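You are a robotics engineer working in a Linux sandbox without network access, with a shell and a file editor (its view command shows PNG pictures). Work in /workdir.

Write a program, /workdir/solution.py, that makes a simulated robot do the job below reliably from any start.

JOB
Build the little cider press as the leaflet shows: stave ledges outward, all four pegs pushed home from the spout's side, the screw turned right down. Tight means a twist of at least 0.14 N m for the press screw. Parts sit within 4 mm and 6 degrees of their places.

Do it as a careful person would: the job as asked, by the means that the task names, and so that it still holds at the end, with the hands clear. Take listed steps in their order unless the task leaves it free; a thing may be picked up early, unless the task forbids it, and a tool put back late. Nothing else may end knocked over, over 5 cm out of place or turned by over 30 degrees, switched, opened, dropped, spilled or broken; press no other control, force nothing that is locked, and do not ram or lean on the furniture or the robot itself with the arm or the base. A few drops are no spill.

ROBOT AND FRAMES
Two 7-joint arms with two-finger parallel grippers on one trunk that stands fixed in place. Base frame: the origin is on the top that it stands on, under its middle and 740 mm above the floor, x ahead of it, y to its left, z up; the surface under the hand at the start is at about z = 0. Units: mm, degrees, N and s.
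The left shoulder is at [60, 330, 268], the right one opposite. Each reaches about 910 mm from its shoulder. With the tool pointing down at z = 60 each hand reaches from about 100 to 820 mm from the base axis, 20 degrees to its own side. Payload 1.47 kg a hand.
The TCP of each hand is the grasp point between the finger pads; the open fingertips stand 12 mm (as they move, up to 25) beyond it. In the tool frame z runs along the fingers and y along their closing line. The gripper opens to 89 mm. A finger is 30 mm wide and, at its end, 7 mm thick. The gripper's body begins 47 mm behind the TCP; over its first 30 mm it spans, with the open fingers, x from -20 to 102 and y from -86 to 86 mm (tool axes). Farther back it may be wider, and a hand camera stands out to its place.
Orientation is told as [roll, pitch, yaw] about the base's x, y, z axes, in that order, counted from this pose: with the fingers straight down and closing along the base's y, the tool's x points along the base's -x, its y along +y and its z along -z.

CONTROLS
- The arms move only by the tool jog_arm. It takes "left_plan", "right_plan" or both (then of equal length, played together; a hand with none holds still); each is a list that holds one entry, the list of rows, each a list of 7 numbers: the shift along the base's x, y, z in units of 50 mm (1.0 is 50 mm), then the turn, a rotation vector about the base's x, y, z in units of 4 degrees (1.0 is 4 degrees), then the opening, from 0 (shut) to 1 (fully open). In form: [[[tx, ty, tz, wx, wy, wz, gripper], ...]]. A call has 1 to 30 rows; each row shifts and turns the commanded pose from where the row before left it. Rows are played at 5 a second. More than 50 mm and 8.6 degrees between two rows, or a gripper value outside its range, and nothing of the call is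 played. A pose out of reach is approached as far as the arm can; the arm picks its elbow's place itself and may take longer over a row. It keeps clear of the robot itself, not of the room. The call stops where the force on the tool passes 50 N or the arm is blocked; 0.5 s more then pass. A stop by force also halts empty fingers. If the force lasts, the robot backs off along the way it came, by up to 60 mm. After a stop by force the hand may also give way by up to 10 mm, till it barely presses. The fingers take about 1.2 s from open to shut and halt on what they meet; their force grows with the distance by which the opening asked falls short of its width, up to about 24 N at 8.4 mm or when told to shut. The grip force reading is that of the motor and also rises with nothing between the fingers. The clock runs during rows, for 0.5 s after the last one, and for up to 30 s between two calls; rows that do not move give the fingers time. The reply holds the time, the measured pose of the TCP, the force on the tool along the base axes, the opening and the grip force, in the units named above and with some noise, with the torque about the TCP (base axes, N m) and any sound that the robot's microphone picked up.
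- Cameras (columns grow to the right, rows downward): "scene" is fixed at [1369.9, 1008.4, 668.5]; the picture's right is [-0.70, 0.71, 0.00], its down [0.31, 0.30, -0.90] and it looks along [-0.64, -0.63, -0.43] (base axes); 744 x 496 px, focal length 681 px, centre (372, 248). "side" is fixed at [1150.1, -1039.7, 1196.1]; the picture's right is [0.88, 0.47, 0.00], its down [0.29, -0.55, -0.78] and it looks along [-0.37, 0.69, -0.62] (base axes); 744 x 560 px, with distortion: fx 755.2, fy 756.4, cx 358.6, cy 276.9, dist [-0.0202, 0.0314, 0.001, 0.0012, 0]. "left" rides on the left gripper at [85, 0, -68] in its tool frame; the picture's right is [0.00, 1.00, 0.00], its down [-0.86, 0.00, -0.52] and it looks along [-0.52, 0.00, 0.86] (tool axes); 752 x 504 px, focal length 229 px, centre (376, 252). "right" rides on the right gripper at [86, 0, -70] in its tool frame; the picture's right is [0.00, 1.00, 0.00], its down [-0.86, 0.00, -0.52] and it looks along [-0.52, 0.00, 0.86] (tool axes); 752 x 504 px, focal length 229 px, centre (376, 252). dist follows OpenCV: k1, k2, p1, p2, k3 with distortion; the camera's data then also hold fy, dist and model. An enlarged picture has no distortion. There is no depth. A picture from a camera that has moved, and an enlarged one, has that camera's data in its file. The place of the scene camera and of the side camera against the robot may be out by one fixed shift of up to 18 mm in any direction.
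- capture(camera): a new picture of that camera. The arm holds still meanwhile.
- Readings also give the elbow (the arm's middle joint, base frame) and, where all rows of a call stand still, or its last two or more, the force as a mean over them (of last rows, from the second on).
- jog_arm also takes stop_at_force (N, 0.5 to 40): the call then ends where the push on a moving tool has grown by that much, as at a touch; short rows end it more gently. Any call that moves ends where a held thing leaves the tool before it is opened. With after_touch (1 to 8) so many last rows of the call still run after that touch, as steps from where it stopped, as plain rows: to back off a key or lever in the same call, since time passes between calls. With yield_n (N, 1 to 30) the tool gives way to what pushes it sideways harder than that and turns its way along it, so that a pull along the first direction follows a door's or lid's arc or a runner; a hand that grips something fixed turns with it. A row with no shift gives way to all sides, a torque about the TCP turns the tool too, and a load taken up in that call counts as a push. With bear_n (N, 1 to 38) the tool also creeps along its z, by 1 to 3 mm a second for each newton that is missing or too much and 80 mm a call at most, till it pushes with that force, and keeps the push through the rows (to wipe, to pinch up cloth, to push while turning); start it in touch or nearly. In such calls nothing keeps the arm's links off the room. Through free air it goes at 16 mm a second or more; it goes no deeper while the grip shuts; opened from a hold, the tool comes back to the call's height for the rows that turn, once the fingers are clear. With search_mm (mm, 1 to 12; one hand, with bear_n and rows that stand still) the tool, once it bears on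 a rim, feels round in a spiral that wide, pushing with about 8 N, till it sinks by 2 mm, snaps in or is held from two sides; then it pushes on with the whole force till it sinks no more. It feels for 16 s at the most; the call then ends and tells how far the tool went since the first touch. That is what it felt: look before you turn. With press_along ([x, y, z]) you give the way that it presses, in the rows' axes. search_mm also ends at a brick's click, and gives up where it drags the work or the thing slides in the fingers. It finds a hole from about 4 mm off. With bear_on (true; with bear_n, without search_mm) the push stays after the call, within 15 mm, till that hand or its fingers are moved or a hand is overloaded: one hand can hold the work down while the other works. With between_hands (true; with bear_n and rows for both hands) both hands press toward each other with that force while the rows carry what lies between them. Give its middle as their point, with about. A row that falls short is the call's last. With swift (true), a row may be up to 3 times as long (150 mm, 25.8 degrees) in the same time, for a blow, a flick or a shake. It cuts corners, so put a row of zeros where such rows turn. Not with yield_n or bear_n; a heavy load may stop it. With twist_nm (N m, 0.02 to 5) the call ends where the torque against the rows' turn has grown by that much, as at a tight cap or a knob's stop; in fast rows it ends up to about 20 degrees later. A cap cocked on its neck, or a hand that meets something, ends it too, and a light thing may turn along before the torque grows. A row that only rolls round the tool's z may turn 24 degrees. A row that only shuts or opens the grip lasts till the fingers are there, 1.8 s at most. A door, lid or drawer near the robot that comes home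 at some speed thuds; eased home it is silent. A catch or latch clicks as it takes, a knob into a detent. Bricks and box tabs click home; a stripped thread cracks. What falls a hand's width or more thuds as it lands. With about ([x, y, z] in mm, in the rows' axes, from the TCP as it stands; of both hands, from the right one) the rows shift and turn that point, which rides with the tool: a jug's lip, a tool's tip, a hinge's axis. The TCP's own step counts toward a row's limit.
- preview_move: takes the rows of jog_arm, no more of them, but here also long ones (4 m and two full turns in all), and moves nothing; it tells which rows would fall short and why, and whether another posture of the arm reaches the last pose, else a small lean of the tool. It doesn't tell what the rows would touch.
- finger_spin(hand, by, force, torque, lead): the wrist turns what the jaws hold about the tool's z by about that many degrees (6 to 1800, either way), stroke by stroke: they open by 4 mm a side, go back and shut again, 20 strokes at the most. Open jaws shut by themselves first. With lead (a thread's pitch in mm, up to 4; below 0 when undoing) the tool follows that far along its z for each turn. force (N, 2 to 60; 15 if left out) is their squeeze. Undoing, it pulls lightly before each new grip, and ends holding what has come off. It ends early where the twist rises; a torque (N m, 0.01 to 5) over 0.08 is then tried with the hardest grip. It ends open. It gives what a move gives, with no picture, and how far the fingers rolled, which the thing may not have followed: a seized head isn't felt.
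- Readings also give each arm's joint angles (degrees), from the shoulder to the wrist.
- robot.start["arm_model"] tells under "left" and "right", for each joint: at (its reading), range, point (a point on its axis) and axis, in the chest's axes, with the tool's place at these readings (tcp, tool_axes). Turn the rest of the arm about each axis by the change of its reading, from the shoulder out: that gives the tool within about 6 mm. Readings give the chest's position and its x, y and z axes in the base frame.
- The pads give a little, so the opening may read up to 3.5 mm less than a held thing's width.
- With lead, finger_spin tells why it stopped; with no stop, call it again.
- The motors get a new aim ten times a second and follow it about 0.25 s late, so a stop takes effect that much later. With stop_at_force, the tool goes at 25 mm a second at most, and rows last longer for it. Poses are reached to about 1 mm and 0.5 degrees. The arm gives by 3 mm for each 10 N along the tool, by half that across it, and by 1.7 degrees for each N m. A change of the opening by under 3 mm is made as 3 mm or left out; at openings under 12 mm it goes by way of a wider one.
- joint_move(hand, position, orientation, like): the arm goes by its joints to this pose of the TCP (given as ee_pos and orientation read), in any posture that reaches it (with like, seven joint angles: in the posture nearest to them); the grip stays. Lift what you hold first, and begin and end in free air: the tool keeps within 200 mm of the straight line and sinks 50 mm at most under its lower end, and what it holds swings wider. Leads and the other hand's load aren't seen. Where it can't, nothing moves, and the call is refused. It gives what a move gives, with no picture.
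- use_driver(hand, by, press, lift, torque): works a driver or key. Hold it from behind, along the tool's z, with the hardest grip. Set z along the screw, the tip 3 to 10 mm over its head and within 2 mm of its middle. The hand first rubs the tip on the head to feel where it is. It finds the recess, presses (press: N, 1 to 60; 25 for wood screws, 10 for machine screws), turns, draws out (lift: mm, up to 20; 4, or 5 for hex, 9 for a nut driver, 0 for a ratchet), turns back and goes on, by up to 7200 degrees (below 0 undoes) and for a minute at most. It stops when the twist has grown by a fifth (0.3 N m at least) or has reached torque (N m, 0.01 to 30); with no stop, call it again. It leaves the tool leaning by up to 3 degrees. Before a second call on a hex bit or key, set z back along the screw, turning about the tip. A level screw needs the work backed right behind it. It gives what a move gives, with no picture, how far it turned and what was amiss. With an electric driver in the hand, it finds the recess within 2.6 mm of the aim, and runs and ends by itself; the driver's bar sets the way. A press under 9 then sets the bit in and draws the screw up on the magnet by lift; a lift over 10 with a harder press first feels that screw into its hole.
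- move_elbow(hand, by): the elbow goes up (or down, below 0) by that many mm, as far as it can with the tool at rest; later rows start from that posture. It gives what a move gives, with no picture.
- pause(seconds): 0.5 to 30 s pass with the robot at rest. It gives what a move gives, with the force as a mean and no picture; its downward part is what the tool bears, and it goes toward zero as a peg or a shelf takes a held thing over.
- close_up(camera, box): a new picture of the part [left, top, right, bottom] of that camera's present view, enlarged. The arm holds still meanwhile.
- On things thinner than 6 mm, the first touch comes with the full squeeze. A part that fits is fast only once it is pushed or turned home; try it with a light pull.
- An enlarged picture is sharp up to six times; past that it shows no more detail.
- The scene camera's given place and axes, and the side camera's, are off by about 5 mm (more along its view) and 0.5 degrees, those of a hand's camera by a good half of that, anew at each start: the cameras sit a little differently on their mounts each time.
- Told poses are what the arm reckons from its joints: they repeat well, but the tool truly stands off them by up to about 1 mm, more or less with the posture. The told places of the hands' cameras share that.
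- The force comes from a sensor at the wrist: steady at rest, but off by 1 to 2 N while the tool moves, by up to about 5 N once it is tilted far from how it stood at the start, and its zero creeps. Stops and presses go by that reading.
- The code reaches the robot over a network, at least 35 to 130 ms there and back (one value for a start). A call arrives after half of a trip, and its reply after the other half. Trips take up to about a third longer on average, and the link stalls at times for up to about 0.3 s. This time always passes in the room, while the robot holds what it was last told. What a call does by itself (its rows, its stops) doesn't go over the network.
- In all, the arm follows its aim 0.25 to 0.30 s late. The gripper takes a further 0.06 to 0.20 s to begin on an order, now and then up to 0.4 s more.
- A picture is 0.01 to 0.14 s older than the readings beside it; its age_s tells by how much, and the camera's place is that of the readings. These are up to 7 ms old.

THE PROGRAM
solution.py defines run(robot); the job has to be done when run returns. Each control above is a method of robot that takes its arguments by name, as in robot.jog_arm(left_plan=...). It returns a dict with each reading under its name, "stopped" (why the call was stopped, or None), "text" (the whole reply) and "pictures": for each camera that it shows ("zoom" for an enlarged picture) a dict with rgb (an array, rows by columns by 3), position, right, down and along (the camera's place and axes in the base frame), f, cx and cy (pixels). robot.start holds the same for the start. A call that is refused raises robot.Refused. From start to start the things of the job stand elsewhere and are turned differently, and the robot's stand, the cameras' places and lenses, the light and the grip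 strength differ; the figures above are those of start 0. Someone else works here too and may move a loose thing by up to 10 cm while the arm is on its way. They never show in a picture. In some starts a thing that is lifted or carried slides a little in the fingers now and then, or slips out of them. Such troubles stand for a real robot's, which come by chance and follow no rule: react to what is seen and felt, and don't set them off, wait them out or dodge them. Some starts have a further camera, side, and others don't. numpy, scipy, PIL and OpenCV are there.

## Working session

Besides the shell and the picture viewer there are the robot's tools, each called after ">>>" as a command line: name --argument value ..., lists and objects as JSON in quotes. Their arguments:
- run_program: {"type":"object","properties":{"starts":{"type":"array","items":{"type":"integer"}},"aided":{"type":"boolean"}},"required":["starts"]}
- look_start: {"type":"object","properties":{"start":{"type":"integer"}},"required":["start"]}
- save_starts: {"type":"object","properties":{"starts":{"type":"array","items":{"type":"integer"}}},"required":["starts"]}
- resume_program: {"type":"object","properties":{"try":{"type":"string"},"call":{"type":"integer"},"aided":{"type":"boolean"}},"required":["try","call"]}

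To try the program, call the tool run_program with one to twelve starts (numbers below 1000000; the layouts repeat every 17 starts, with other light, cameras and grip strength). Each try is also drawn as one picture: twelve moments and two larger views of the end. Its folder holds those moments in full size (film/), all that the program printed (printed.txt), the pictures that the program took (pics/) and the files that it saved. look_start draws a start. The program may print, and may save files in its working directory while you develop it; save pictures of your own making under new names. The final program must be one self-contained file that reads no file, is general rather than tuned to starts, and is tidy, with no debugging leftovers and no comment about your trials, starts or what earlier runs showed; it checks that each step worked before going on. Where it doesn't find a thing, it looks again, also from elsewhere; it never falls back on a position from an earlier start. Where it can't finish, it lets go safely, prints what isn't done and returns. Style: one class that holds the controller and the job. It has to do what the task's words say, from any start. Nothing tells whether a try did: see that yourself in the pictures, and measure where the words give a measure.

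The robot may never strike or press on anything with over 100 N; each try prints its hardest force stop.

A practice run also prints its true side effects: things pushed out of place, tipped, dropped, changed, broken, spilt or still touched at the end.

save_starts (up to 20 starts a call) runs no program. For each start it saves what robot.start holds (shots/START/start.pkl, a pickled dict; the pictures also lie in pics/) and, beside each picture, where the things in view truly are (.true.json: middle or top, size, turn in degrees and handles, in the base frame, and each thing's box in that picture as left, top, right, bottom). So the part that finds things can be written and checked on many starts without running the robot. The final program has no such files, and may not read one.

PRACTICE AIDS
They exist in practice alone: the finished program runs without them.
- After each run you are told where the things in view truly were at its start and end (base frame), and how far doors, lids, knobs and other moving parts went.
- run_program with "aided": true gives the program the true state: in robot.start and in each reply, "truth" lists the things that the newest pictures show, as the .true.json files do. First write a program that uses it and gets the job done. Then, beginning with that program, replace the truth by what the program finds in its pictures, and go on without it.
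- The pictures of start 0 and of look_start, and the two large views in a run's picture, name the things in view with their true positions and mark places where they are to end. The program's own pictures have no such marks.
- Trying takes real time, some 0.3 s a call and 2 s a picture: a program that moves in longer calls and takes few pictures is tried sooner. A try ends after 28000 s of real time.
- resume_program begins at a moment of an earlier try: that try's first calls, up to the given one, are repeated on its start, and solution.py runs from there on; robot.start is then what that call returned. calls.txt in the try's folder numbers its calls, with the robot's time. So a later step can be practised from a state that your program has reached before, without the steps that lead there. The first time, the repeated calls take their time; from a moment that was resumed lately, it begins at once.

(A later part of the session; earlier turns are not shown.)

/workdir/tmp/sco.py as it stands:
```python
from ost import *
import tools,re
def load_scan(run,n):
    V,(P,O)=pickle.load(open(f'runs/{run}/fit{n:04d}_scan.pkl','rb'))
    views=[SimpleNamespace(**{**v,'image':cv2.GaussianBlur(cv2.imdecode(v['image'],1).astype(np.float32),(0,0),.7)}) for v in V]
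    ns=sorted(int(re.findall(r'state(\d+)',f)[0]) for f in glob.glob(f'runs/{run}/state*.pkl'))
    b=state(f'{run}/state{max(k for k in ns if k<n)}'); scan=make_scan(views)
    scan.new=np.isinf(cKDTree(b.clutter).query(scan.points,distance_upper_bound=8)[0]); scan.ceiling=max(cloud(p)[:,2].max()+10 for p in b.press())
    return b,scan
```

```bash
cd /workdir && cat src/d_arm.py
```

```text
# ------------------------------------------------------------------- arms and grippers

DOWN = np.diag([-1.0, 1, -1, 1])
FULL_GAP = 89.0
BODY_BOXES = [[-27, -53, -80, 27, 53, -47], [-40, -55, -230, 40, 55, -80],
              [-60, -17, -125, -30, 17, -79], [35, -17, -135, 111, 17, -65]]
FINGER_BOXES = np.array([[-15, 0, -37, 15, 7.2, -1], [-10, 0, -37, 10, 13.2, -13], [-15, 0, -52, 15, 16, -37],
                         [-11, 0, -85, 11, 34, -47], [-11, 0, -85, 11, 52, -60]])
# The housing beside the shoulder, as balls: offset along the joint's axis, offset up the arm, radius.
SHOULDER_BALLS = np.array([[50, 0, 60], [55, 45, 64], [48, 90, 74], [25, 135, 74]])
LINK_RADIUS = 55
BODY_RADIUS = 90


def pose_of(reading, hand):
    pose = shift(reading[hand + "_ee_pos"])
    pose[:3, :3] = Rotation.from_euler("xyz", reading[hand + "_orientation"], degrees=True).as_matrix()
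    return pose @ DOWN


def pointing_down(position, yaw, pitch=0):
    return shift(position) @ turn(yaw * Z) @ turn(pitch * Y) @ DOWN


def between(start, end, share):
    """The pose that far along the straight way from one pose to another."""
    pose = turn(share * turn_between(start, end), start[:3, 3]) @ start
    return shift(share * (end[:3, 3] - start[:3, 3])) @ pose


def make_arm(start, hand):
    """An arm's joints and state.

    aim and gap are what it was last told, mount is how its camera truly sits, body holds the rest
    of the robot, and shunned lists poses that it failed to get to.
    """
    model, tool = start["arm_model"][hand], pose_of(start, hand)
    chest, home = shift(start["chest position"]), shift(model["tcp"])
    chest[:3, :3], home[:3, :3] = np.transpose(start["chest axes"]), np.transpose(model["tool_axes"])
    limits = np.transpose(model["range"]) + [[9], [-9]]
    limits[0, 3] = 36
    view = make_view(start["pictures"][hand], hand)
    return SimpleNamespace(hand=hand, zero=np.array(model["at"]), limits=limits, home=chest @ home,
                           points=carry(chest, model["point"]), axes=unit(model["axis"] @ chest[:3, :3].T),
                           aim=tool, gap=FULL_GAP, parked=False, mount=np.eye(4), body=None, shunned=[],
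                           camera=inverse(tool) @ view.told, lens=view.lens, size=np.array(view.image.shape[1::-1]))


def joints_at(arm, angles):
    """The tool's pose, and a point on each joint's axis and that axis, at these angles."""
    pose, points, axes = np.eye(4), [], []
    for point, axis, change in zip(arm.points, arm.axes, angles - arm.zero):
        points.append(pose[:3, :3] @ point + pose[:3, 3])
        axes.append(pose[:3, :3] @ axis)
        pose = pose @ turn(change * axis, point)
    return pose @ arm.home, np.array(points), np.array(axes)


def solve_joints(arm, pose, angles):
    """Joint angles near the given ones that reach the pose with the elbow up, or None."""
    for round_ in range(50):
        tool, points, axes = joints_at(arm, angles)
        error = np.r_[(pose[:3, 3] - tool[:3, 3]) / 300, cv2.Rodrigues(pose[:3, :3] @ tool[:3, :3].T)[0].ravel()]
        if round_ > 8 and np.linalg.norm(error) < 2e-3:
            return angles
        jacobian = np.c_[np.cross(axes, tool[:3, 3] - points) / 300, axes].T
        undo = jacobian.T @ np.linalg.inv(jacobian @ jacobian.T + 1e-4 * np.eye(6))
        comfort = (angles.clip(*(arm.limits + [[15], [-15]])) - angles) * 0.5 - angles * [0, 0, 0.3, 0, 0.05, 0, 0]
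        step = np.degrees(undo @ error) + (np.eye(7) - undo @ jacobian) @ comfort * (round_ < 20)
        angles = np.clip(angles + step * min(1, 25 / (abs(step).max() + 1e-9)), *arm.limits)
    return None


def postures(arm, poses):
    """Joint angles for each of the poses, such that straight moves join them, or None."""
    wrists = np.array([carry(pose, -247 * Z) for pose in poses]) - arm.points[0]
    if np.linalg.norm(wrists, axis=1).max() > 725:
        return None
    azimuth, sense = heading(wrists[0]), np.sign(arm.axes[0, 2])
    roll = heading(poses[0][:3, 0] - poses[0][:3, 2] * poses[0][2, 0]) - azimuth
    for extra in (0, -120, 120):
        angles = np.array([sense * azimuth, 10, 0, 90, 0, 80, (extra - sense * roll + 180) % 360 - 180])
        found = []
        for pose in poses:
            angles = solve_joints(arm, pose, angles)
            if angles is None or abs(angles[2]) > 60 or (found and abs(angles - found[-1]).max() > 70):
                break
            found.append(angles)
        else:
            return found
    return None


def roll_left(arm, pose):
    """How far the wrist can roll on clockwise from the pose, seen from behind the tool."""
    angles, sense = postures(arm, [pose]), np.sign(arm.axes[6] @ arm.home[:3, 2])
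    return max(sense * (arm.limits[:, 6] - angles[0][6])) if angles else 0


def fingertip(gap):
    """How far the fingertips stand beyond the TCP."""
    return np.sqrt(55 ** 2 - (gap / 2 - 9) ** 2) - 29.9


def gripper_boxes(gap):
    """Rows of (lower corner, upper corner) in the tool frame, for the side where y is positive."""
    return np.r_[FINGER_BOXES + np.tile([0, gap / 2, fingertip(gap)], 2), BODY_BOXES]


def gripper_part(hand, gap):
    """The gripper without its camera, as a part that can hide others."""
    planes = [np.r_[np.c_[np.eye(3), -corners[3:]], np.c_[-np.eye(3), corners[:3]]] * [1, side, 1, 1]
              for corners in gripper_boxes(gap)[:-2] for side in (1, -1)]
    shape = SimpleNamespace(planes=planes, middle=0 * Z, radius=np.inf)
    return changed(make_part("gripper", np.eye(4), shape), hand=hand)


def fingers_part(hand, gap):
    """The ends of the fingers, as a part whose edges can be fitted."""
    solids = [box(*corners[[0, 3, 1, 4, 2, 5]]) * [1, side, 1]
              for corners in gripper_boxes(gap)[:2] for side in (1, -1)]
    return changed(make_part("fingers", np.eye(4), make_shape(solids)), hand=hand)


def lowest_point(tool, gap):
    """The height of the gripper's lowest corner."""
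    boxes, up = gripper_boxes(gap), tool[2, :3] * [1, -np.sign(tool[2, 1]), 1]
    return tool[2, 3] + np.minimum(boxes[:, :3] * up, boxes[:, 3:] * up).sum(1).min()


def gripper_clearance(tool, gap, points, rank=0, enough=40.0):
    """The distance from the gripper to the nearest point, or to the nearest but rank."""
    own = (points - tool[:3, 3]) @ tool[:3, :3]
    own[:, 1] = abs(own[:, 1])
    own = own[(abs(own - [25, 0, -102]) < np.array([86, 97, 128]) + enough).all(1)]
    if len(own) <= rank:
        return enough
    boxes = gripper_boxes(gap)[:, None]
    beyond = np.maximum(boxes[..., :3] - own, own - boxes[..., 3:])
    distances = (np.linalg.norm(beyond.clip(0), axis=2) + beyond.max(2).clip(None, 0)).min(0)
    return min(np.partition(distances, rank)[rank], enough)


def skeleton(arm, angles):
    """Points along the arm: six each in the upper arm, forearm, wrist, hand and gripper."""
    tool, points, _ = joints_at(arm, angles)
    corners = np.r_[points[2:5], carry(tool, np.outer([-247, -190, -30], Z))]
    return np.linspace(corners[:-1], corners[1:], 6, axis=1).reshape(-1, 3)


def body_around(arm, other, park):
    """A tree of points in the middle of the arms' stands, of the mast and of the parked other arm."""
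    stands = [np.linspace(a.points[1] * [1, 1, 0], a.points[1], 10) for a in (arm, other)]
    mast = np.linspace([-70, 0, 0], [-70, 0, 700], 24)
    return cKDTree(np.concatenate([*stands, mast, skeleton(other, postures(other, [park])[0])]))


def link_clearance(arm, angles, tree):
    """The distance from the arm's links to the table, the points in the tree and the robot's body."""
    _, joints, axes = joints_at(arm, angles)
    balls = joints[1] + np.sign(arm.axes[0, 2]) * SHOULDER_BALLS[:, :2] @ axes[1:3]
    if (tree.query(balls, distance_upper_bound=80)[0] < SHOULDER_BALLS[:, 2]).any():
        return -LINK_RADIUS
    points = skeleton(arm, angles)
    return min(tree.query(points[:-6], distance_upper_bound=120)[0].min(), points[:-6, 2].min(),
               arm.body.query(points[6:])[0].min() - BODY_RADIUS) - LINK_RADIUS


def rows_through(start, poses, gap, step, sweep=8.0):
    """Rows for jog_arm that lead through the poses, at most step mm and sweep degrees each."""
    rows = []
    for end in poses:
        way, angle = end[:3, 3] - start[:3, 3], turn_between(start, end)
        count = int(np.ceil(max(np.linalg.norm(way) / step, np.linalg.norm(angle) / sweep, 0.5)))
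        rows += [np.r_[way / 50 / count, angle / 4 / count, gap / FULL_GAP].tolist()] * count
        start = end
    return rows


# ------------------------------------------------------------ the hand cameras' mounts

def move_camera(arm, motion):
    """Corrects the mount by a motion in the tool frame."""
    arm.mount = inverse(arm.camera) @ motion @ arm.camera @ arm.mount


def mount_on_fingers(arm, fingers, views):
    """Shifts the camera so that the fingers show where they are."""
    for farther in (0, -5, 5):
        poses = [shift([k - farther, y, k + farther]) for k in range(-9, 10, 3) for y in range(-14, 15, 2)]
        if best_of(fingers, poses, [4, 4, 4, 0, 0, 0], views[::2], [], (3, 2, 1.5, 1, 0.7, 0.5)) > 0.62:
            return move_camera(arm, inverse(fingers.pose))


def mount_on_bed(arm, bed, views):
    """Fits the mount and the bed's place together; returns the bed's support."""
    trials = []
    for offset in (0 * Z, 5 * Z, -5 * Z, 4 * X, -4 * X, 4 * Y, -4 * Y):
        trial = changed(bed)
        remount(views, arm.mount @ shift(offset))
        fit(views, [([trial], [5, 5, 0, 0, 0, 3])], (4, 3, 3, 2, 1.5, 1, 0.7, 0.5, 0.4, 0.3),
            cameras=[(views, [3, 3, 3, 0.4, 0.4, 0.4])])
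        trials.append((support(trial, views), trial.pose, inverse(views[0].told) @ views[0].pose))
        if trials[-1][0] > 0.68:
            break
    seen, bed.pose, arm.mount = max(trials, key=lambda trial: trial[0])
    return seen


def centre_on_fingers(arm, fingers, views, bed_distance=230):
    """Swings the camera about where it saw the bed, until the fingers show to either side of the tool's axis."""
    remount(views, arm.mount)
    if best_of(fingers, [shift(y * Y) for y in range(-3, 4)], [1, 2, 1, 0, 0, 0], views, [],
               (1.5, 1, 0.7, 0.5, 0.4, 0.3)) > 0.6:
        move_camera(arm, turn(-np.degrees(fingers.pose[1, 3] / (bed_distance - PADS[2])) * X, bed_distance * Z))


# ------------------------------------------------------------------------------- grips

def grips_at(point, closing, width, tilts, depths, cost=0.0):
    """Grips on a point of a part, from above its top and tilted about the closing line.

    tilts maps angles to their costs; a depth is how far the fingertips pass the point, and the
    first is the best. A grip's pose is the tool's, in the part's frame; it may fall short by spare.
    """
    grips = []
    for side, (tilt, tilt_cost), depth in itertools.product((1, -1), tilts.items(), depths):
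        for towards in {tilt, -tilt}:
            z = turn(towards * closing)[:3, :3] @ -Z
            pose = shift(point + (depth - fingertip(width)) * z)
            pose[:3, :3] = np.transpose([np.cross(side * closing, z), side * closing, z])
            grips.append(SimpleNamespace(pose=pose, width=width, spare=depth - min(depths),
                                         cost=cost + tilt_cost + 0.4 * abs(depth - depths[0])))
    return grips


def round_grips(point, width, tilts, depths, cost=0.0):
    return [grip for angle in range(0, 180, 15)
            for grip in grips_at(point, level(angle), width, tilts, depths, cost)]


LAST_RESORT = 16
ANY_TILT = {45: 9, 60: 9, 75: 9, 90: 9, 110: 10, 135: 11, 180: 11}
GRIPS = {
    "stave": grips_at(76 * Z, X, 11, {0: 0}, [10, 2])
    + grips_at(62 * Z, X, 11, {45: 6, 60: 6, 75: 6, 90: 7}, [10, 6, 2])
    + grips_at(62 * Z, Y, 27, {60: 7, 75: 6, 90: 7}, [4, 2, 0, -2, -4])
    + [grip for z in (15, 45, 80) for closing, width, depths in ((X, 11, [10, 4]), (Y, 27, [4, 0]))
       for grip in grips_at(z * Z, closing, width, ANY_TILT, depths)],
    "hoop": [grip for y in (-77, 77) for grip in grips_at(y * Y + 8 * Z, X, 8, {0: 0, 20: 3}, [6, 3, 0])]
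    + [grip for a in range(0, 360, 30) for grip in grips_at(58 * level(a) + 8 * Z, level(a), 4, {0: 9}, [6, 2])],
    "plate": round_grips(88 * Z, 30, {0: 0, 30: 4}, [14])
    + round_grips(80 * Z, 30, {45: 6, 60: 7, 90: 8}, [12, 6]),
    "upright": [grip for closing, width in ((Y, 30), (X, 36)) for grip in
                grips_at(162 * Z, closing, width, {0: 0}, [6], 0.2 * (width - 30))
                + grips_at(150 * Z, closing, width, {30: 4, 45: 4.5, 60: 5}, [8, 4, 0])
                + grips_at(120 * Z, closing, width, {60: 6, 75: 6, 90: 6}, [12, 8, 4], 1)
                + grips_at(101 * Z, closing, width, {50: 8, 75: 6, 90: 5}, [12, 8, 4])],
    "beam": [grip for x in (0, -12, 12) for grip in
             grips_at(x * X + 15 * Z, Y, 48, {0: 0, 20: 3}, [9, 4], 0.3 * abs(x))],
    "screw": [grip for angle in (75, 105) for grip in grips_at(-11 * Z, level(angle), 24, {0: 0}, [9, 5])]
    + grips_at(-11 * Z, Y, 24, {0: 3, 45: 6, 60: 7}, [9, 5])
    + grips_at(-40 * Z, X, 13, {75: 8, 90: 8}, [7, 5, 3]),
    "peg": grips_at(-15.5 * Z, Y, 16, {90: 0, 100: 0.5, 105: 0.7, 110: 1, 120: 3}, [6, 4, 2.5])
    + grips_at(-10 * Z, Y, 16, {90: LAST_RESORT, 100: LAST_RESORT}, [0, -1.5])
    + grips_at(-10 * Z, Y, 16, {0: 8, 45: 8}, [8, 4])
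    + [grip for z in (20, 42) for grip in grips_at(z * Z, Y, 8.6, ANY_TILT, [5, 3], (z - 20) / 5)],
}
GRIPS["upright"] += [changed(grip, pose=turn(180 * X, 101 * Z) @ grip.pose) for grip in GRIPS["upright"]]
```

```bash
cd /workdir && cat src/b_vision.py | sed -n 1,251p; cat ed.py; cat ost.py
```

```text
# ------------------------------------------------------------------------------- views

def make_view(picture, camera, tools=None, mount=None):
    """A picture with its camera's pose; tools holds the tool poses when it was taken."""
    u, _, vt = np.linalg.svd(np.array([picture["right"], picture["down"], picture["along"]]).T)
    told = shift(picture["position"])
    told[:3, :3] = u @ vt
    lens = np.array([[picture["f"], 0, picture["cx"] - 0.5],
                     [0, picture["f"], picture["cy"] - 0.5], [0, 0, 1]])
    image = cv2.GaussianBlur(np.asarray(picture["rgb"], np.float32), (0, 0), 0.7)
    return SimpleNamespace(camera=camera, told=told, pose=told if mount is None else told @ mount,
                           lens=lens, image=image, tools=tools)


def remount(views, mount):
    for view in views:
        view.pose = view.told @ mount


def project(view, points):
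    """Pixel positions of points, and their depths."""
    seen = (points - view.pose[:3, 3]) @ view.pose[:3, :3] @ view.lens.T
    return seen[..., :2] / np.maximum(seen[..., 2:], 1.0), seen[..., 2]


def in_frame(view, pixels, depths, border=4):
    height, width = view.image.shape[:2]
    return ((pixels > border) & (pixels < [width - border, height - border])).all(-1) & (depths > 20)


def framing(camera, size, points, border):
    """The box in a camera's picture of that size that takes in the points, with a border in mm."""
    pixels, depths = project(camera, points)
    spare = border * camera.lens[0, 0] / depths.clip(40)[:, None]
    low, high = (pixels - spare).min(0).clip(0, size), (pixels + spare).max(0).clip(0, size)
    extent = size * max(*(high - low) / size, 1 / 6)
    corner = ((low + high - extent) / 2).clip(0, size - extent)
    return np.r_[corner, corner + extent].round()


def pose_in(view, part):
    return view.tools[part.hand] @ part.pose if part.hand else part.pose


def unhidden(view, points, others):
    """Which of the points lie in the picture and behind none of the other parts."""
    shown = in_frame(view, *project(view, points))
    for other in others if shown.any() else ():
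        back = inverse(pose_in(view, other))
        own, eye = carry(back, points), carry(back, view.pose[:3, 3])
        near = shown & (np.linalg.norm(np.cross(unit(own - eye), other.shape.middle - eye), axis=1)
                        < other.shape.radius)
        if near.any():
            shown[near] = ~hidden(other.shape, eye, own[near])
    return shown


def edges_in(view, part, others=()):
    """The part's edge samples that the view should show: their indices and base positions."""
    pose = pose_in(view, part)
    index = visible_edges(part.shape, carry(inverse(pose), view.pose[:3, 3]))
    points = carry(pose, part.shape.points[index])
    shown = unhidden(view, points, [other for other in others if other is not part])
    return index[shown], points[shown]


def mottling(part, views, others):
    """The share of the part's plain faces where the pictures show sharp edges."""
    inner = cKDTree(part.shape.points).query(part.shape.skin)[0] > 4
    points, normals = carry(part.pose, part.shape.skin[inner]), part.shape.skin_normals[inner] @ part.pose[:3, :3].T
    marked = [np.zeros(30)]
    for view in views:
        facing = points[(unit(view.pose[:3, 3] - points) * normals).sum(1) > 0.5]
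        pixels, depths = project(view, facing[unhidden(view, facing, [part, *others])])
        if len(pixels):
            window = np.ones([2 + int(2.5 * view.lens[0, 0] / depths.mean())] * 2)
            spread = cv2.morphologyEx(np.log(view.image + 15.0), cv2.MORPH_GRADIENT, window)
            marked.append(spread[tuple(np.int32(pixels + 0.5).T[::-1])].max(1) > 0.4)
    return np.concatenate(marked).mean()


def match_edges(view, points, tangents, reach):
    """Looks across each edge sample, within about its reach in pixels, for an edge in the picture.

    Returns the directions looked along, the offsets found (pixels) and their weights.
    """
    pixels = project(view, points)[0]
    along = unit(project(view, points + 0.1 * tangents)[0] - pixels)
    across = np.c_[-along[:, 1], along[:, 0]]
    half = np.ceil(max(3, 2.5 * np.median(reach), 1.5 * reach.max()))
    offsets = np.arange(-half - 1, half + 1.01, 0.5)
    profile = 0
    for slide in (-1.5, 0, 1.5):
        where = ((pixels + slide * along)[:, None] + offsets[:, None] * across[:, None]).astype(np.float32)
        profile = profile + cv2.remap(view.image, where, None, cv2.INTER_LINEAR,
                                      borderMode=cv2.BORDER_REPLICATE) / 3
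    change, offsets = profile[:, 4:] - profile[:, :-4], offsets[2:-2]
    slope = np.linalg.norm(change, axis=2)
    contrast = np.linalg.norm(change / (profile[:, 4:] + profile[:, :-4] + 30), axis=2)
    peak = np.zeros(slope.shape, bool)
    peak[:, 1:-1] = (slope[:, 1:-1] >= slope[:, :-2]) & (slope[:, 1:-1] > slope[:, 2:])
    merit = (peak * (contrast > 0.012) * contrast / (contrast + 0.05)
             * np.exp(-0.5 * (offsets / reach[:, None]) ** 2))
    rows, best = np.arange(len(points)), merit.argmax(1).clip(1, len(offsets) - 2)
    before, at, after = (slope[rows, best + k] for k in (-1, 0, 1))
    refinement = 0.25 * (before - after) / np.minimum(before - 2 * at + after, -1e-9)
    return across, offsets[best] + refinement.clip(-0.5, 0.5), merit[rows, best]


def edge_residuals(view, part, index, reach):
    """Per sample: base position, the direction (per mm) it is measured in, error (mm), weight."""
    pose = pose_in(view, part)
    points = carry(pose, part.shape.points[index])
    pixels, depths = project(view, points)
    scale = view.lens[0, 0] / depths
    across, offsets, weights = match_edges(view, points, part.shape.tangents[index] @ pose[:3, :3].T,
                                           np.maximum(reach * scale, 0.8))
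    gradients = np.stack([((project(view, points + 0.01 * axis)[0] - pixels) * across).sum(1)
                          for axis in np.eye(3)], 1) / (0.01 * scale[:, None])
    return points, gradients, offsets / scale, weights


def edge_matches(part, views, others):
    """For each edge sample that the views should show, how well they do, from 0 to 1."""
    shown = [(view, edges_in(view, part, others)[0]) for view in views]
    return np.concatenate([[]] + [edge_residuals(view, part, index, 0.6)[3] for view, index in shown if len(index)])


def support(part, views, others=()):
    """How well, on average, the pictures show the part's edges where its pose puts them."""
    matches = edge_matches(part, views, others)
    return matches.sum() / (len(matches) + 20)


def evidence(part, views, others=()):
    """How many more of the part's edges show than would by chance; compares rival poses."""
    return (edge_matches(part, views, others) - 0.3).sum()


def pivot(part):
    """The frame that a part's errors are told in: its middle, or the pads that hold it."""
    return shift(PADS) if part.hand else part.pose @ shift(part.shape.middle)


def fit(views, groups, reaches, others=(), cameras=()):
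    """Moves parts, and corrects cameras, until model edges lie on the pictures' edges.

    groups lists (parts, slack) and cameras lists (views, slack); the members of one entry share
    one correction. A slack gives the expected error in own axes: three shifts, three turns.
    """
    slack = np.maximum(np.array([s for _, s in [*groups, *cameras]], float).ravel(), 1e-4)
    moved = np.zeros(len(slack))
    members = [(g, part) for g, (parts, _) in enumerate(groups) for part in parts]
    blockers = [part for _, part in members] + list(others)
    shown = {}
    for round_, reach in enumerate(reaches):
        jacobians, errors, weights = [], [], []
        pivots = [pivot(parts[0]) for parts, _ in groups]
        for k, (view, (g, part)) in enumerate(itertools.product(views, members)):
            if round_ % 3 == 0:
                shown[k] = edges_in(view, part, blockers)[0]
            if not len(shown[k]):
                continue
            points, gradients, error, weight = edge_residuals(view, part, shown[k], reach)
            jacobian = np.zeros((len(points), len(slack)))
            frames = [(g, view.tools[part.hand] @ pivots[g] if part.hand else pivots[g], 1)]
            frames += [(len(groups) + c, view.pose, -1) for c, (shared, _) in enumerate(cameras)
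                       if any(view is member for member in shared)]
            for column, frame, sign in frames:
                turning = np.radians(np.cross(points - frame[:3, 3], gradients))
                jacobian[:, 6 * column:6 * column + 6] = sign * np.c_[gradients @ frame[:3, :3],
                                                                      turning @ frame[:3, :3]]
            jacobians.append(jacobian)
            errors.append(error)
            weights.append(weight)
        if not jacobians:
            return
        jacobian, error, weight = (np.concatenate(x) for x in (jacobians, errors, weights))
        step = np.zeros(len(slack))
        for _ in range(5):
            robust = weight / (0.3 + reach) ** 2 / (1 + ((error - jacobian @ step) / (0.6 * reach)) ** 2)
            step = np.linalg.solve(jacobian.T @ (jacobian * robust[:, None]) + np.diag(slack ** -2),
                                   jacobian.T @ (robust * error) - moved / slack ** 2)
        moved += step
        motions = [shift(own[:3]) @ turn(own[3:]) for own in step.reshape(-1, 6)]
        for g, part in members:
            part.pose = pivots[g] @ motions[g] @ inverse(pivots[g]) @ part.pose
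        for (shared, _), motion in zip(cameras, motions[len(groups):]):
            for view in shared:
                view.pose = view.pose @ motion


# ------------------------------------------------------------------------------ stereo

def smooth_costs(costs, step_cost=0.12, jump_cost=1.6):
    """Semi-global matching along rows and columns."""
    total = np.zeros_like(costs)
    for axis in (0, 1):
        lines, sums = np.moveaxis(costs, axis, 0), np.moveaxis(total, axis, 0)
        for order in (range(len(lines)), reversed(range(len(lines)))):
            path = np.zeros_like(lines[0])
            for k in order:
                best = np.minimum(path, jump_cost)
                np.minimum(best[:, 1:], path[:, :-1] + step_cost, out=best[:, 1:])
                np.minimum(best[:, :-1], path[:, 1:] + step_cost, out=best[:, :-1])
                path = best + lines[k]
                sums[k] += path
                path -= path.min(1, keepdims=True)
    return total


def stereo(views, top=285.0, levels=120):
    """Points seen in the first view, by sweeping level planes through all the views.

    Each point comes with its colour and with whether it is sure and lies on an edge.
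    """
    first = views[0]
    eye, size = first.pose[:3, 3], first.image.shape[1::-1]
    greys = [np.log(view.image @ np.float32([0.35, 0.45, 0.2]) + 12) for view in views]
    details = [cv2.GaussianBlur(g, (0, 0), 0.6) - cv2.GaussianBlur(g, (0, 0), 2.2) for g in greys]
    halve = lambda image: cv2.resize(image, (size[0] // 2, size[1] // 2), interpolation=cv2.INTER_AREA)
    pool = lambda image: cv2.blur(halve(image), (3, 3))
    back = first.pose[:3, :3] @ np.linalg.inv(first.lens)
    nearness = np.linspace(1 / (eye[2] + 15), 1 / (eye[2] - top), levels)
    energy = pool(details[0] ** 2)
    costs = np.zeros((*energy.shape, levels + 1), np.float32)
    for k, plane in enumerate([1 / (eye[2] + 740), *nearness]):
        mismatch = []
        for view, detail in zip(views[1:], details[1:]):
            warp = (view.lens @ view.pose[:3, :3].T
                    @ (np.eye(3) - np.outer(eye - view.pose[:3, 3], plane * Z)) @ back)
            seen = cv2.warpPerspective(detail, warp, size, flags=cv2.INTER_LINEAR | cv2.WARP_INVERSE_MAP)
            mismatch.append(1 - (2 * pool(seen * details[0]) + 4e-5) / (energy + pool(seen ** 2) + 1e-4))
        costs[..., k] = (0.3 * (np.minimum(mismatch[0], mismatch[2]) + np.minimum(mismatch[1], mismatch[3]))
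                         + 0.1 * sum(mismatch))
    best = smooth_costs(costs).argmin(-1)
    within, best = (best > 1) & (best < levels), best.clip(2, levels - 1)
    before, at, after = (np.take_along_axis(costs, best[..., None] + k, -1)[..., 0] for k in (-1, 0, 1))
    exact = best - 1 + np.clip(0.5 * (before - after) / np.maximum(before - 2 * at + after, 1e-6), -0.7, 0.7)
    drop = 1 / (nearness[0] + exact * (nearness[1] - nearness[0]))
    rows, columns = np.indices(best.shape)
    rays = np.stack([2 * columns + 0.5, 2 * rows + 0.5, np.ones(best.shape)], -1) @ back.T
    points = eye - rays * (drop / rays[..., 2])[..., None]
    sure = within & (cv2.blur(at, (3, 3)) < 0.5)
    cv2.filterSpeckles(patches := np.where(sure, best, 0).astype(np.int16), 0, 40, 2)
    tones = np.uint8(np.clip(45 * np.log(cv2.GaussianBlur(first.image, (0, 0), 0.8) + 12.0), 0, 255))
    edge = halve(cv2.Canny(tones, 7, 14, L2gradient=True)) > 0
    return SimpleNamespace(view=first, views=views, points=points, sure=patches > 0, edge=edge,
                           colours=halve(np.float32(first.image)))
"""tiny editing helpers: from ed import *; f('src/e_job.py'); rep(a,b); method(name,new); save()"""
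import re
S={}
def f(path):
    save(); S['p']=path; S['s']=open(path).read()
def save():
    if S: open(S['p'],'w').write(S['s'])
def rep(a,b):
    assert S['s'].count(a)==1,(S['s'].count(a),a)
    S['s']=S['s'].replace(a,b)
def method(name,new):
    s=S['s']; m=re.search(r'    def '+name+r'\(.*?(?=\n    def |\n    # -----|\n\ndef |\Z)',s,re.S); assert m,name
    S['s']=s[:m.start()]+(new.strip('\n')+'\n' if new else '')+s[m.end()+(0 if new else 1):]
def func(name,new):
    s=S['s']; m=re.search(r'^def '+name+r'\(.*?(?=\n\n\n|\Z)',s,re.S|re.M); assert m,name
    S['s']=s[:m.start()]+new.strip('\n')+('\n' if m.end()==len(s) else '')+s[m.end()+(0 if new else 3):]
"""offline access to saved states"""
import glob,pickle
src=open('/workdir/press.py').read()+open('/workdir/dev.py').read()
exec(src)
def state(pat):
    b=load_state(PressBuilder,None,glob.glob('/workdir/runs/'+pat+'.pkl')[0]); return b
```

```bash
cd /workdir && sed -n 150,285p src/a_geometry.py; cat devrun.py; cat tmp/t30.py
```

```text
        slope = planes[:, :3] @ eye + planes[:, 3] + 0.3 - near
        crossing = -near / np.where(abs(slope) < 1e-9, 1e-9, slope)
        enters = np.where(slope < 0, crossing, 0).max(1, initial=0)
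        result |= enters < np.where(slope >= 0, crossing, 1).min(1, initial=1)
    return result


def visible_edges(shape, eye):
    facing = np.einsum("nd,nkd->nk", unit(eye - shape.points), shape.normals)
    index = np.nonzero(np.where(shape.smooth, facing.prod(1) < 0, facing.max(1) > 0.05))[0]
    return index[~hidden(shape, eye, shape.points[index])]


def mortises(top, hole_height):
    """Outlines of the two mortises and their peg holes, in the bed or the crossbeam."""
    outlines = []
    for x in (-118, 118):
        outlines.append((rectangle(x - 14.4, x + 14.4, -8.4, 8.4, top), Z))
        outlines += [(lathe([(4.6, 24 * side)], 12, 1) + [x, 0, hole_height], side * Y)
                     for side in (-1, 1)]
    return outlines


def bed_shape():
    """Origin under the tray's middle, x along the beam, the spout towards -y."""
    slots = [(carry(turn(36 * k * Z), rectangle(46, 58, -14, 14, 68)), Z) for k in range(10)]
    rings = [(lathe([ring], 96), Z) for ring in ((88, 72), (85, 72), (70, 68))]
    spout = [(rectangle(x - 1, x + 1, -107, -88, 66), Z) for x in (-11, 11)]
    return make_shape(
        [box(-145, 145, -24, 24, 14, 50), box(48, 84, -85, 85, 0, 14), box(-84, -48, -85, 85, 0, 14)],
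        slots + rings + spout + mortises(50, 35),
        [lathe([(87.5, 50), (87.5, 68)]), box(-12, 12, -107, -85, 52, 60)])


def stave_shape():
    """Origin in the middle of the foot, the ledge towards +x."""
    body = [(-4, 0), (4, 0), (5.5, 3), (5.5, 80), (-5.5, 80), (-5.5, 3)]
    head = [(-5.5, 80), (1.6, 80), (1.6, 90), (-1.6, 96), (-5.5, 96)]
    return make_shape([extrude(body, 13.3), extrude(head, 13.3)], step=2.0)


def hoop_shape():
    """Origin in the middle of the lower rim, the lugs along y."""
    piece = np.array([r * level(a) + z * Z for r in (57.3, 59.4) for a in (-7.5, 7.5) for z in (0, 16)])
    rims = [(lathe([ring], 96), normal)
            for ring, normal in (((56.5, 16), Z), ((59.5, 16), Z), ((56.5, 0), -1), ((59.5, 0), 1))]
    return make_shape([box(-4, 4, 59.5, 82, 0, 16), box(-4, 4, -82, -59.5, 0, 16)], rims,
                      [carry(turn(15 * k * Z), piece) for k in range(24)])


def plate_shape():
    """Origin in the middle of the underside."""
    return make_shape([lathe([(44, 0), (44, 14)], 64), lathe([(15, 14), (15, 103), (14, 104)])])


def upright_shape():
    """Origin in the middle of one end, the holes along y; both ends are alike."""
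    holes = [(lathe([(5, 8 * side)], 16, 1) + height * Z, side * Y)
             for side in (-1, 1) for height in (13, 189)]
    tenon = np.r_[rectangle(-12, 12, -6, 6, 0), box(-14, 14, -8, 8, 3.5, 28)]
    return make_shape([box(-17.7, 17.7, -14.7, 14.7, 28, 174), tenon, 202 * Z - tenon], holes, step=2.5)


def beam_shape():
    """Origin in the middle of the underside, x along the beam."""
    return make_shape([box(-145, 145, -24, 24, 0, 30), lathe([(20, 30), (20, 33), (14, 40)])],
                      mortises(30, 15) + [(lathe([(7, 40)], 16), Z)])


def peg_shape():
    """Origin under the head, z towards the tip."""
    return make_shape([lathe([(7, -20), (8, -19), (8, 0)], 24), lathe([(4.3, 0), (4.3, 46), (2.2, 54)], 24)],
                      step=1.5)


def screw_shape():
    """Origin on top of the hub, x along the bar, the tip towards -z."""
    solids = [lathe([(12, -22), (12, -2), (10, 0)]), lathe([(6.5, -57), (6.5, -22)], 24),
              lathe([(4, -104), (5.7, -102), (5.7, -57)], 24)]
    for side in (-1, 1):
        for profile in ([(5, 12), (5, 37.5)], [(5, 37.5), (7.5, 40), (7.5, 46), (4, 49)]):
            solids.append(lathe([(r, side * x) for r, x in profile], 24, 0) - 11 * Z)
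    return make_shape(solids, step=2.0)


def kind(shape, tone, rests, fallen, aside, lean, twins, lookalikes):
    """A kind of part and its colour.

    rests, fallen and aside list turns: how it usually rests, how else it may lie, and how it
    may be put down. lean tells how far it may be off plumb when it stands. twins are the turns
    that leave it the same, lookalikes those that nearly do.
    """
    turns = lambda rotvecs, about=(0, 0, 0): [turn(rotvec, about) for rotvec in rotvecs]
    return SimpleNamespace(shape=shape, tone=tone, rests=turns(rests), fallen=turns(fallen), aside=turns(aside),
                           lean=lean, twins=turns([0 * Z, *twins], shape.middle * Z),
                           lookalikes=turns(lookalikes, shape.middle * Z))


def spins(step, end=360):
    return [angle * Z for angle in range(step, end, step)]


STANDING, ON_FACE, ON_BACK, ON_SIDE = 0 * Z, 90 * Y, -90 * Y, 90 * X
LEANING = [angle * axis for angle in (30, 60) for axis in (X, Y)]
KINDS = {
    "bed": kind(bed_shape(), "any", [STANDING], [], [], 0.05, [], spins(36)),
    "plate": kind(plate_shape(), "any", [STANDING], [20 * Y, 108 * Y], [STANDING], 1, spins(15), []),
    "beam": kind(beam_shape(), "light", [STANDING], [ON_SIDE, 20 * Y, 20 * X], [STANDING], 4, spins(180), []),
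    "upright": kind(upright_shape(), "light", [STANDING, ON_FACE, ON_SIDE, 68 * Y, 68 * X], LEANING,
                    [ON_SIDE, -ON_SIDE, ON_FACE, ON_BACK], 0.2, [180 * X, 180 * Y, 180 * Z], [90 * Z]),
    "stave": kind(stave_shape(), "light", [STANDING], [ON_FACE, ON_BACK, ON_SIDE, *LEANING],
                  [STANDING, ON_FACE, ON_BACK], 0.2, [], [180 * X, 180 * Y, 180 * Z]),
    "hoop": kind(hoop_shape(), "dark", [STANDING], [20 * X, 20 * Y], [STANDING], 1, spins(180),
                 spins(6, 180) + [3 * Z, -3 * Z]),
    "screw": kind(screw_shape(), "dark", [STANDING], [ON_SIDE, 60 * X], [ON_SIDE, -ON_SIDE], 0.5, spins(180), []),
    "peg": kind(peg_shape(), "dark", [ON_FACE], [60 * Y, 120 * Y], [ON_FACE], 1, [], []),
}


def make_part(name, pose, shape=None):
    """A part; in a hand, its pose now and when it was gripped are given in that tool's frame."""
    return SimpleNamespace(name=name, shape=shape or KINDS[name].shape, pose=pose, hand=None,
                           gripped=None, source=None, seat=None, home=False, misses=[])


def changed(thing, **changes):
    """A copy of a part or a grip with some of its fields changed."""
    return SimpleNamespace(**{**vars(thing), **changes})


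def middle(part):
    return carry(part.pose, part.shape.middle)


def cloud(part):
    return carry(part.pose, part.shape.cloud)
B=None; SAID=[]; _print=print
def print(*a,**k):
    if k.get('file') or B is None: return _print(*a,**k)
    SAID.append(f'{B.robot.n} '+' '.join(map(str,a)).replace('Setback: ','').replace('the ','').replace('is not where it was.','gone').replace('fingers did not close on','missed').replace('slipped out of','slipped'))
def say(b,*a): L(b.robot.n,*a)
def L(*a): B and print('#',*a,file=B.robot.log,flush=True)
def snap(views,parts,others,who):
    keep(B,views,([(p.name,a,p.hand,p.pose.copy()) for p,a in parts],[pack(o) for o in others]),who)
    L(' fit',who,*[f"{p.name} {dif(a,p.pose)} s{'/'.join(f'{support(p,[v],list(others)):.2f}' for v in views)}" for p,a in parts])
_bl=best_lookalike
def best_lookalike(part,views,others,*a):
    r=_bl(part,views,others,*a); part.support=r; return r
_me=measure
def measure(part,views,others,rng):
    a=part.pose; r=_me(part,views,others,rng); snap(views,[(part,a)],others,'inspect'); return r
_bo=best_of
def best_of(part,*a):
    r=_bo(part,*a); part.fitted=part.pose
    if part.name=='fingers': L(' fingers',part.pose[:3,3].round(2),round(r,2))
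    return r
import contextlib
@contextlib.contextmanager
def zooms(s):
    V=[]; zm=s.zoom; own='zoom' in s.__dict__; s.zoom=lambda *x:(V.append(zm(*x)),V[-1])[1]
    try: yield V
    finally:
        if own: s.zoom=zm
        else: del s.zoom
class Dev(PressBuilder):
    def inspect(s,arm,part,grip):
        L('inspect',part.name,eul(part.pose),arm.hand,'grip',eul(grip.pose),grip.width); return super().inspect(arm,part,grip)
    def measure_held(s,arm,part,guides):
        t=time.time()
        with zooms(s) as V: super().measure_held(arm,part,guides)
        keep(s,V,([(part.name,part.gripped,part.hand,part.pose.copy())],[pack(o) for o in s.blockers(arm)]),'held')
        D=part.pose@inverse(part.gripped)
        L(' fit held',part.name,dif(shift(14*Z),D@shift(14*Z)),'s'+'/'.join(f'{support(part,[v],s.blockers(arm)):.2f}' for v in V),f'{time.time()-t:.0f}s')
    def measure_guides(s,arm,guides,views):
        a=[g.pose for g in guides]
        try: super().measure_guides(arm,guides,views)
        finally:
            if guides: L(' fit guide',guides[0].name,dif(a[0],guides[0].pose),f'{support(guides[0],views,s.blockers(arm)):.2f}')
    def enter(s,arm,part,seat,twin,tip):
        r=super().enter(arm,part,seat,twin,tip); L(' enter',r,dif(s.seated(seat,seat.short,twin),s.tool(arm)@part.pose)); return r
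    def calibrate_scene(s,bed):
        with zooms(s) as V: super().calibrate_scene(bed)
        V[0].pose=s.scene.pose; snap(V,[(bed,bed.pose)],[],'scene'); L(' scene',dif(s.scene.told,s.scene.pose))
    def sits(s,arm,part,seat):
        a=part.pose
        with zooms(s) as V: r=super().sits(arm,part,seat)
        q=changed(part,pose=part.fitted); O=[o for o in s.blockers(arm) if o is not part]
        snap(V,[(q,a)],O,'sits'); L(' sits',r,'short',round(s.shortfall(q,seat),1) if seat.host else dif(s.seated(seat),q.pose)); return r
    def calibrate(s,arm,scanned,bed):
        super().calibrate(arm,scanned,bed); L(' mount',arm.hand,dif(np.eye(4),arm.mount))
    def swing(s,arm,poses,**k):
        r=super().swing(arm,poses,**k)
        if not r: L(' no swing',arm.hand,eul(arm.aim),eul(poses[0]))
        return r
    def put(s,c,part):
        L('put',part.name,c.arm.hand,'cost',round(getattr(c,'cost',-1),1),[i for i,x in enumerate(SEATS) if x is c.seat] or eul(c.seat.pose)); super().put(c,part)
    def survey_again(s,spot):
        if s.robot.n-s.n0>CFG.get('calls',1100): raise RuntimeError('out of calls')
        t=time.time(); old=list(s.parts); super().survey_again(spot)
        say(s,'survey_again',spot.round(),'new',[(p.name,eul(p.pose),round(getattr(p,'support',-1),2)) for p in s.parts if not any(p is o for o in old)],'missing',s.missing_parts(),round(time.time()-t))
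    def check_in(s,scan,part,others):
        if part.seat and part.name=='stave':
            oo=[o for o in others if o is not part]; q=changed(part); fc=visible_edges(part.shape,carry(inverse(part.pose),scan.view.pose[:3,3]))
            L(' stave',np.array([len(edges_in(scan.view,part,oo)[0])/len(fc),best_of(q,[part.pose],slack_of(part,.2),scan.views,oo,(1.5,1,.7)),likeness(scan,tone_mask(scan,'light'),part.shape,q.pose[None],400)[0]]))
        super().check_in(scan,part,others)
    def scan(s,arm,position):
        sc=super().scan(arm,position); keep(s,sc.views,([],[pack(p) for p in s.parts]),'scan'); return sc
    def set_aside(s,part,seats): say(s,'aside',part.name); super().set_aside(part,seats)
    def survey(s):
        t=time.time(); super().survey(); say(s,'survey',round(time.time()-t),s.missing_parts())
        for p in s.parts: L('  found',p.name,eul(p.pose),round(p.support,2))
    def work(s):
        save_state(s,[p.name for p in s.parts if p.seat][-1:])
        if sum(p.seat is not None for p in s.parts)>=CFG.get('parts',99) or s.robot.n-s.n0>CFG.get('calls',1100) or s.setbacks>CFG.get('setbacks',6): s.setbacks=99; return
        try: return super().work()
        except Exception as e: L('EXC',e); raise
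if os.path.exists('/workdir/devx.py'): exec(open('/workdir/devx.py').read())
def run(robot):
    global B
    t=time.time()
    if robot.start['clock']==0: B=Dev(Counted(robot))
    else: B=load_state(Dev,robot,CFG['state'])
    B.n0=B.robot.n
    try: B.build()
    except Exception: traceback.print_exc(limit=-3,file=sys.stdout)
    save_state(B,'end'); _print('; '.join(SAID)[-420:]); _print('placed',sum(p.seat is not None for p in B.parts),'real',round(time.time()-t))
import tools,glob,numpy as np,time,sys,re
from press import *
np.set_printoptions(suppress=True,linewidth=200,precision=2)
ims=[]
for f in sorted(glob.glob('runs/03[78]_start*/fit*_inspect.pkl'))[int(sys.argv[1])::2]:
    import pickle
    _,(PP,_)=pickle.load(open(f,'rb'))
    if PP[0][0]!='stave' or PP[0][1][2,2]>.9: continue
    V,P,O=tools.loadfit(f[5:]); p=P[0]
    if support(p,V,O)<.5: continue
    out=[];t0=time.time()
    for t in [np.eye(4),*KINDS['stave'].lookalikes]:
        q=changed(p); s=best_of(q,[p.pose@t@shift(z*Z) for z in range(-16,17,4)],slack_of(p,.7),V,O,(2,1.5,1,.7,.5,.3)); out.append((evidence(q,V,O),s,q))
    k=int(np.argmax([o[0] for o in out])); print(f[9:25],round(evidence(p,V,O)),np.array([o[0] for o in out]).round(),np.array([o[1] for o in out]),k,round(time.time()-t0))
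    for v in V:
        im=tools.overlay(v,[out[k][2]]); im=cv2.resize(im,None,fx=.5,fy=.5,interpolation=cv2.INTER_AREA); cv2.putText(im,f[14:25]+f' {k}',(3,15),0,.5,(255,255,255),1); ims.append(im)
tools.montage(ims,4,f'tmp/a{sys.argv[1]}.png')
```

```bash
cd /workdir && cat tmp/t29.py | head -40; cat tools.py | head -40
```

```text
exec(open('tmp/sco.py').read())
import ast
def P(p,e): 
    T=shift(p); T[:3,:3]=Rotation.from_euler('ZYX',e,degrees=True).as_matrix(); return T
def standing_out(part,view):
    hull=cv2.convexHull(np.int32(project(view,cloud(part))[0])); m=cv2.fillPoly(np.zeros(view.image.shape[:2],np.uint8),[hull],1)
    ins=cv2.erode(m,np.ones((5,5)))>0; out=(cv2.dilate(m,np.ones((31,31)))>cv2.dilate(m,np.ones((7,7))))
    if ins.sum()<5: return np.zeros(3)
    return np.log((np.median(view.image[ins],0)+15)/(np.median(view.image[out],0)+15))
ims=[]
for f in sorted(glob.glob('runs/03[78]*/log.txt'))[int(sys.argv[1])::2]:
    run=f.split('/')[1]
    for l in open(f):
        if 'survey_again' in l and "('stave'" in l:
            n=int(l.split()[1]); new=eval(l[l.index('new')+4:l.index('missing')])
            V,_=pickle.load(open(f'runs/{run}/fit{n:04d}_scan.pkl','rb')); views=[SimpleNamespace(**{**v,'image':cv2.GaussianBlur(cv2.imdecode(v['image'],1).astype(np.float32),(0,0),.7)}) for v in V]
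            for nm,(p,e),s in new:
                q=make_part('stave',P(p,e))
                if nm!='stave' or q.pose[2,2]>.9: continue
                acr=[]
                for v in views:
                    idx=edges_in(v,q,[])[0]; idx=idx[abs(q.shape.tangents[idx,2])<.5]
                    if len(idx): acr.append(edge_residuals(v,q,idx,.6)[3])
                print(run[4:],n,middle(q).round(),s,'across',np.concatenate(acr).mean().round(2),'col',standing_out(q,views[0]),'low',cloud(q)[:,2].min().round(1))
                u=project(views[0],middle(q)[None])[0][0].astype(int); im=np.pad(tools.overlay(views[0],[q]),((90,90),(90,90),(0,0)))[max(u[1],0):u[1]+180,max(u[0],0):u[0]+180].copy(); cv2.putText(im,f'{run[9:]} {n}',(3,15),0,.5,(255,255,255),1); ims.append(im)
tools.montage(ims,8,f'tmp/a{sys.argv[1]}.png')
import numpy as np, cv2, pickle, json, glob, os
from PIL import Image
def montage(ims, cols, out, scale=1.0):
    ims=[cv2.resize(i,None,fx=scale,fy=scale,interpolation=cv2.INTER_AREA if scale<1 else cv2.INTER_CUBIC) if scale!=1 else i for i in ims]
    h=max(i.shape[0] for i in ims); w=max(i.shape[1] for i in ims)
    rows=(len(ims)+cols-1)//cols
    M=np.zeros((rows*h,cols*w,3),np.uint8)
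    for k,i in enumerate(ims):
        r,c=divmod(k,cols); M[r*h:r*h+i.shape[0],c*w:c*w+i.shape[1]]=i
    Image.fromarray(M).save(out)
def start(n): return pickle.load(open(f'/workdir/shots/{n}/start.pkl','rb'))
def survey(n):
    L=pickle.load(open(glob.glob(f'/workdir/runs/01[01]_start{34+n}/log.pkl')[0],'rb'))
    for l in L: l['rgb']=cv2.imdecode(l['rgb'],1)
    return L
def truth(n):
    T={}
    for f in glob.glob(f'/workdir/shots/{n%17}/pics/*.true.json'):
        for t in json.load(open(f))['things']: T[(t['name'],tuple(t['centre']))]=t
    return list(T.values())
def overlay(view,parts,others=(),gamma=.75,colors=None):
    import press as p
    im=(255*(np.clip(view.image,0,255)/255.)**gamma).astype(np.uint8).copy()
    for k,part in enumerate(parts):
        P=p.edges_in(view,part,list(parts)+list(others))[1]
        for u in p.project(view,P)[0]: cv2.circle(im,tuple(int(round(x*16)) for x in u),11,(0,255,255) if colors is None else colors[k],-1,cv2.LINE_AA,4)
    return im
def heat(z): return np.ascontiguousarray(cv2.applyColorMap(np.clip((z+15)*255/140,0,255).astype(np.uint8),cv2.COLORMAP_TURBO)[...,::-1])
def loadfit(path):
    import press as p
    from types import SimpleNamespace as NS
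    V,(P,O)=pickle.load(open(glob.glob('/workdir/runs/'+path)[0],'rb'))
    views=[NS(**{**v,'image':cv2.GaussianBlur(cv2.imdecode(v['image'],1).astype(np.float32),(0,0),.7)}) for v in V]
    def mk(name,pose,hand):
        if name in('finger','gripper'): return p.gripper_part(hand,pose if name=='gripper' else 2*abs(pose[1,3]))
        q=p.make_part(name,pose); q.hand=hand; return q
    parts=[mk(n,b,h) for n,a,h,b in P]
    for q,x in zip(parts,P): q.before=x[1]
    others=[mk(*o) for o in O if not any(o[0]==q.name and np.allclose(o[1],q.pose) for q in parts)]
    return views,parts,others
```

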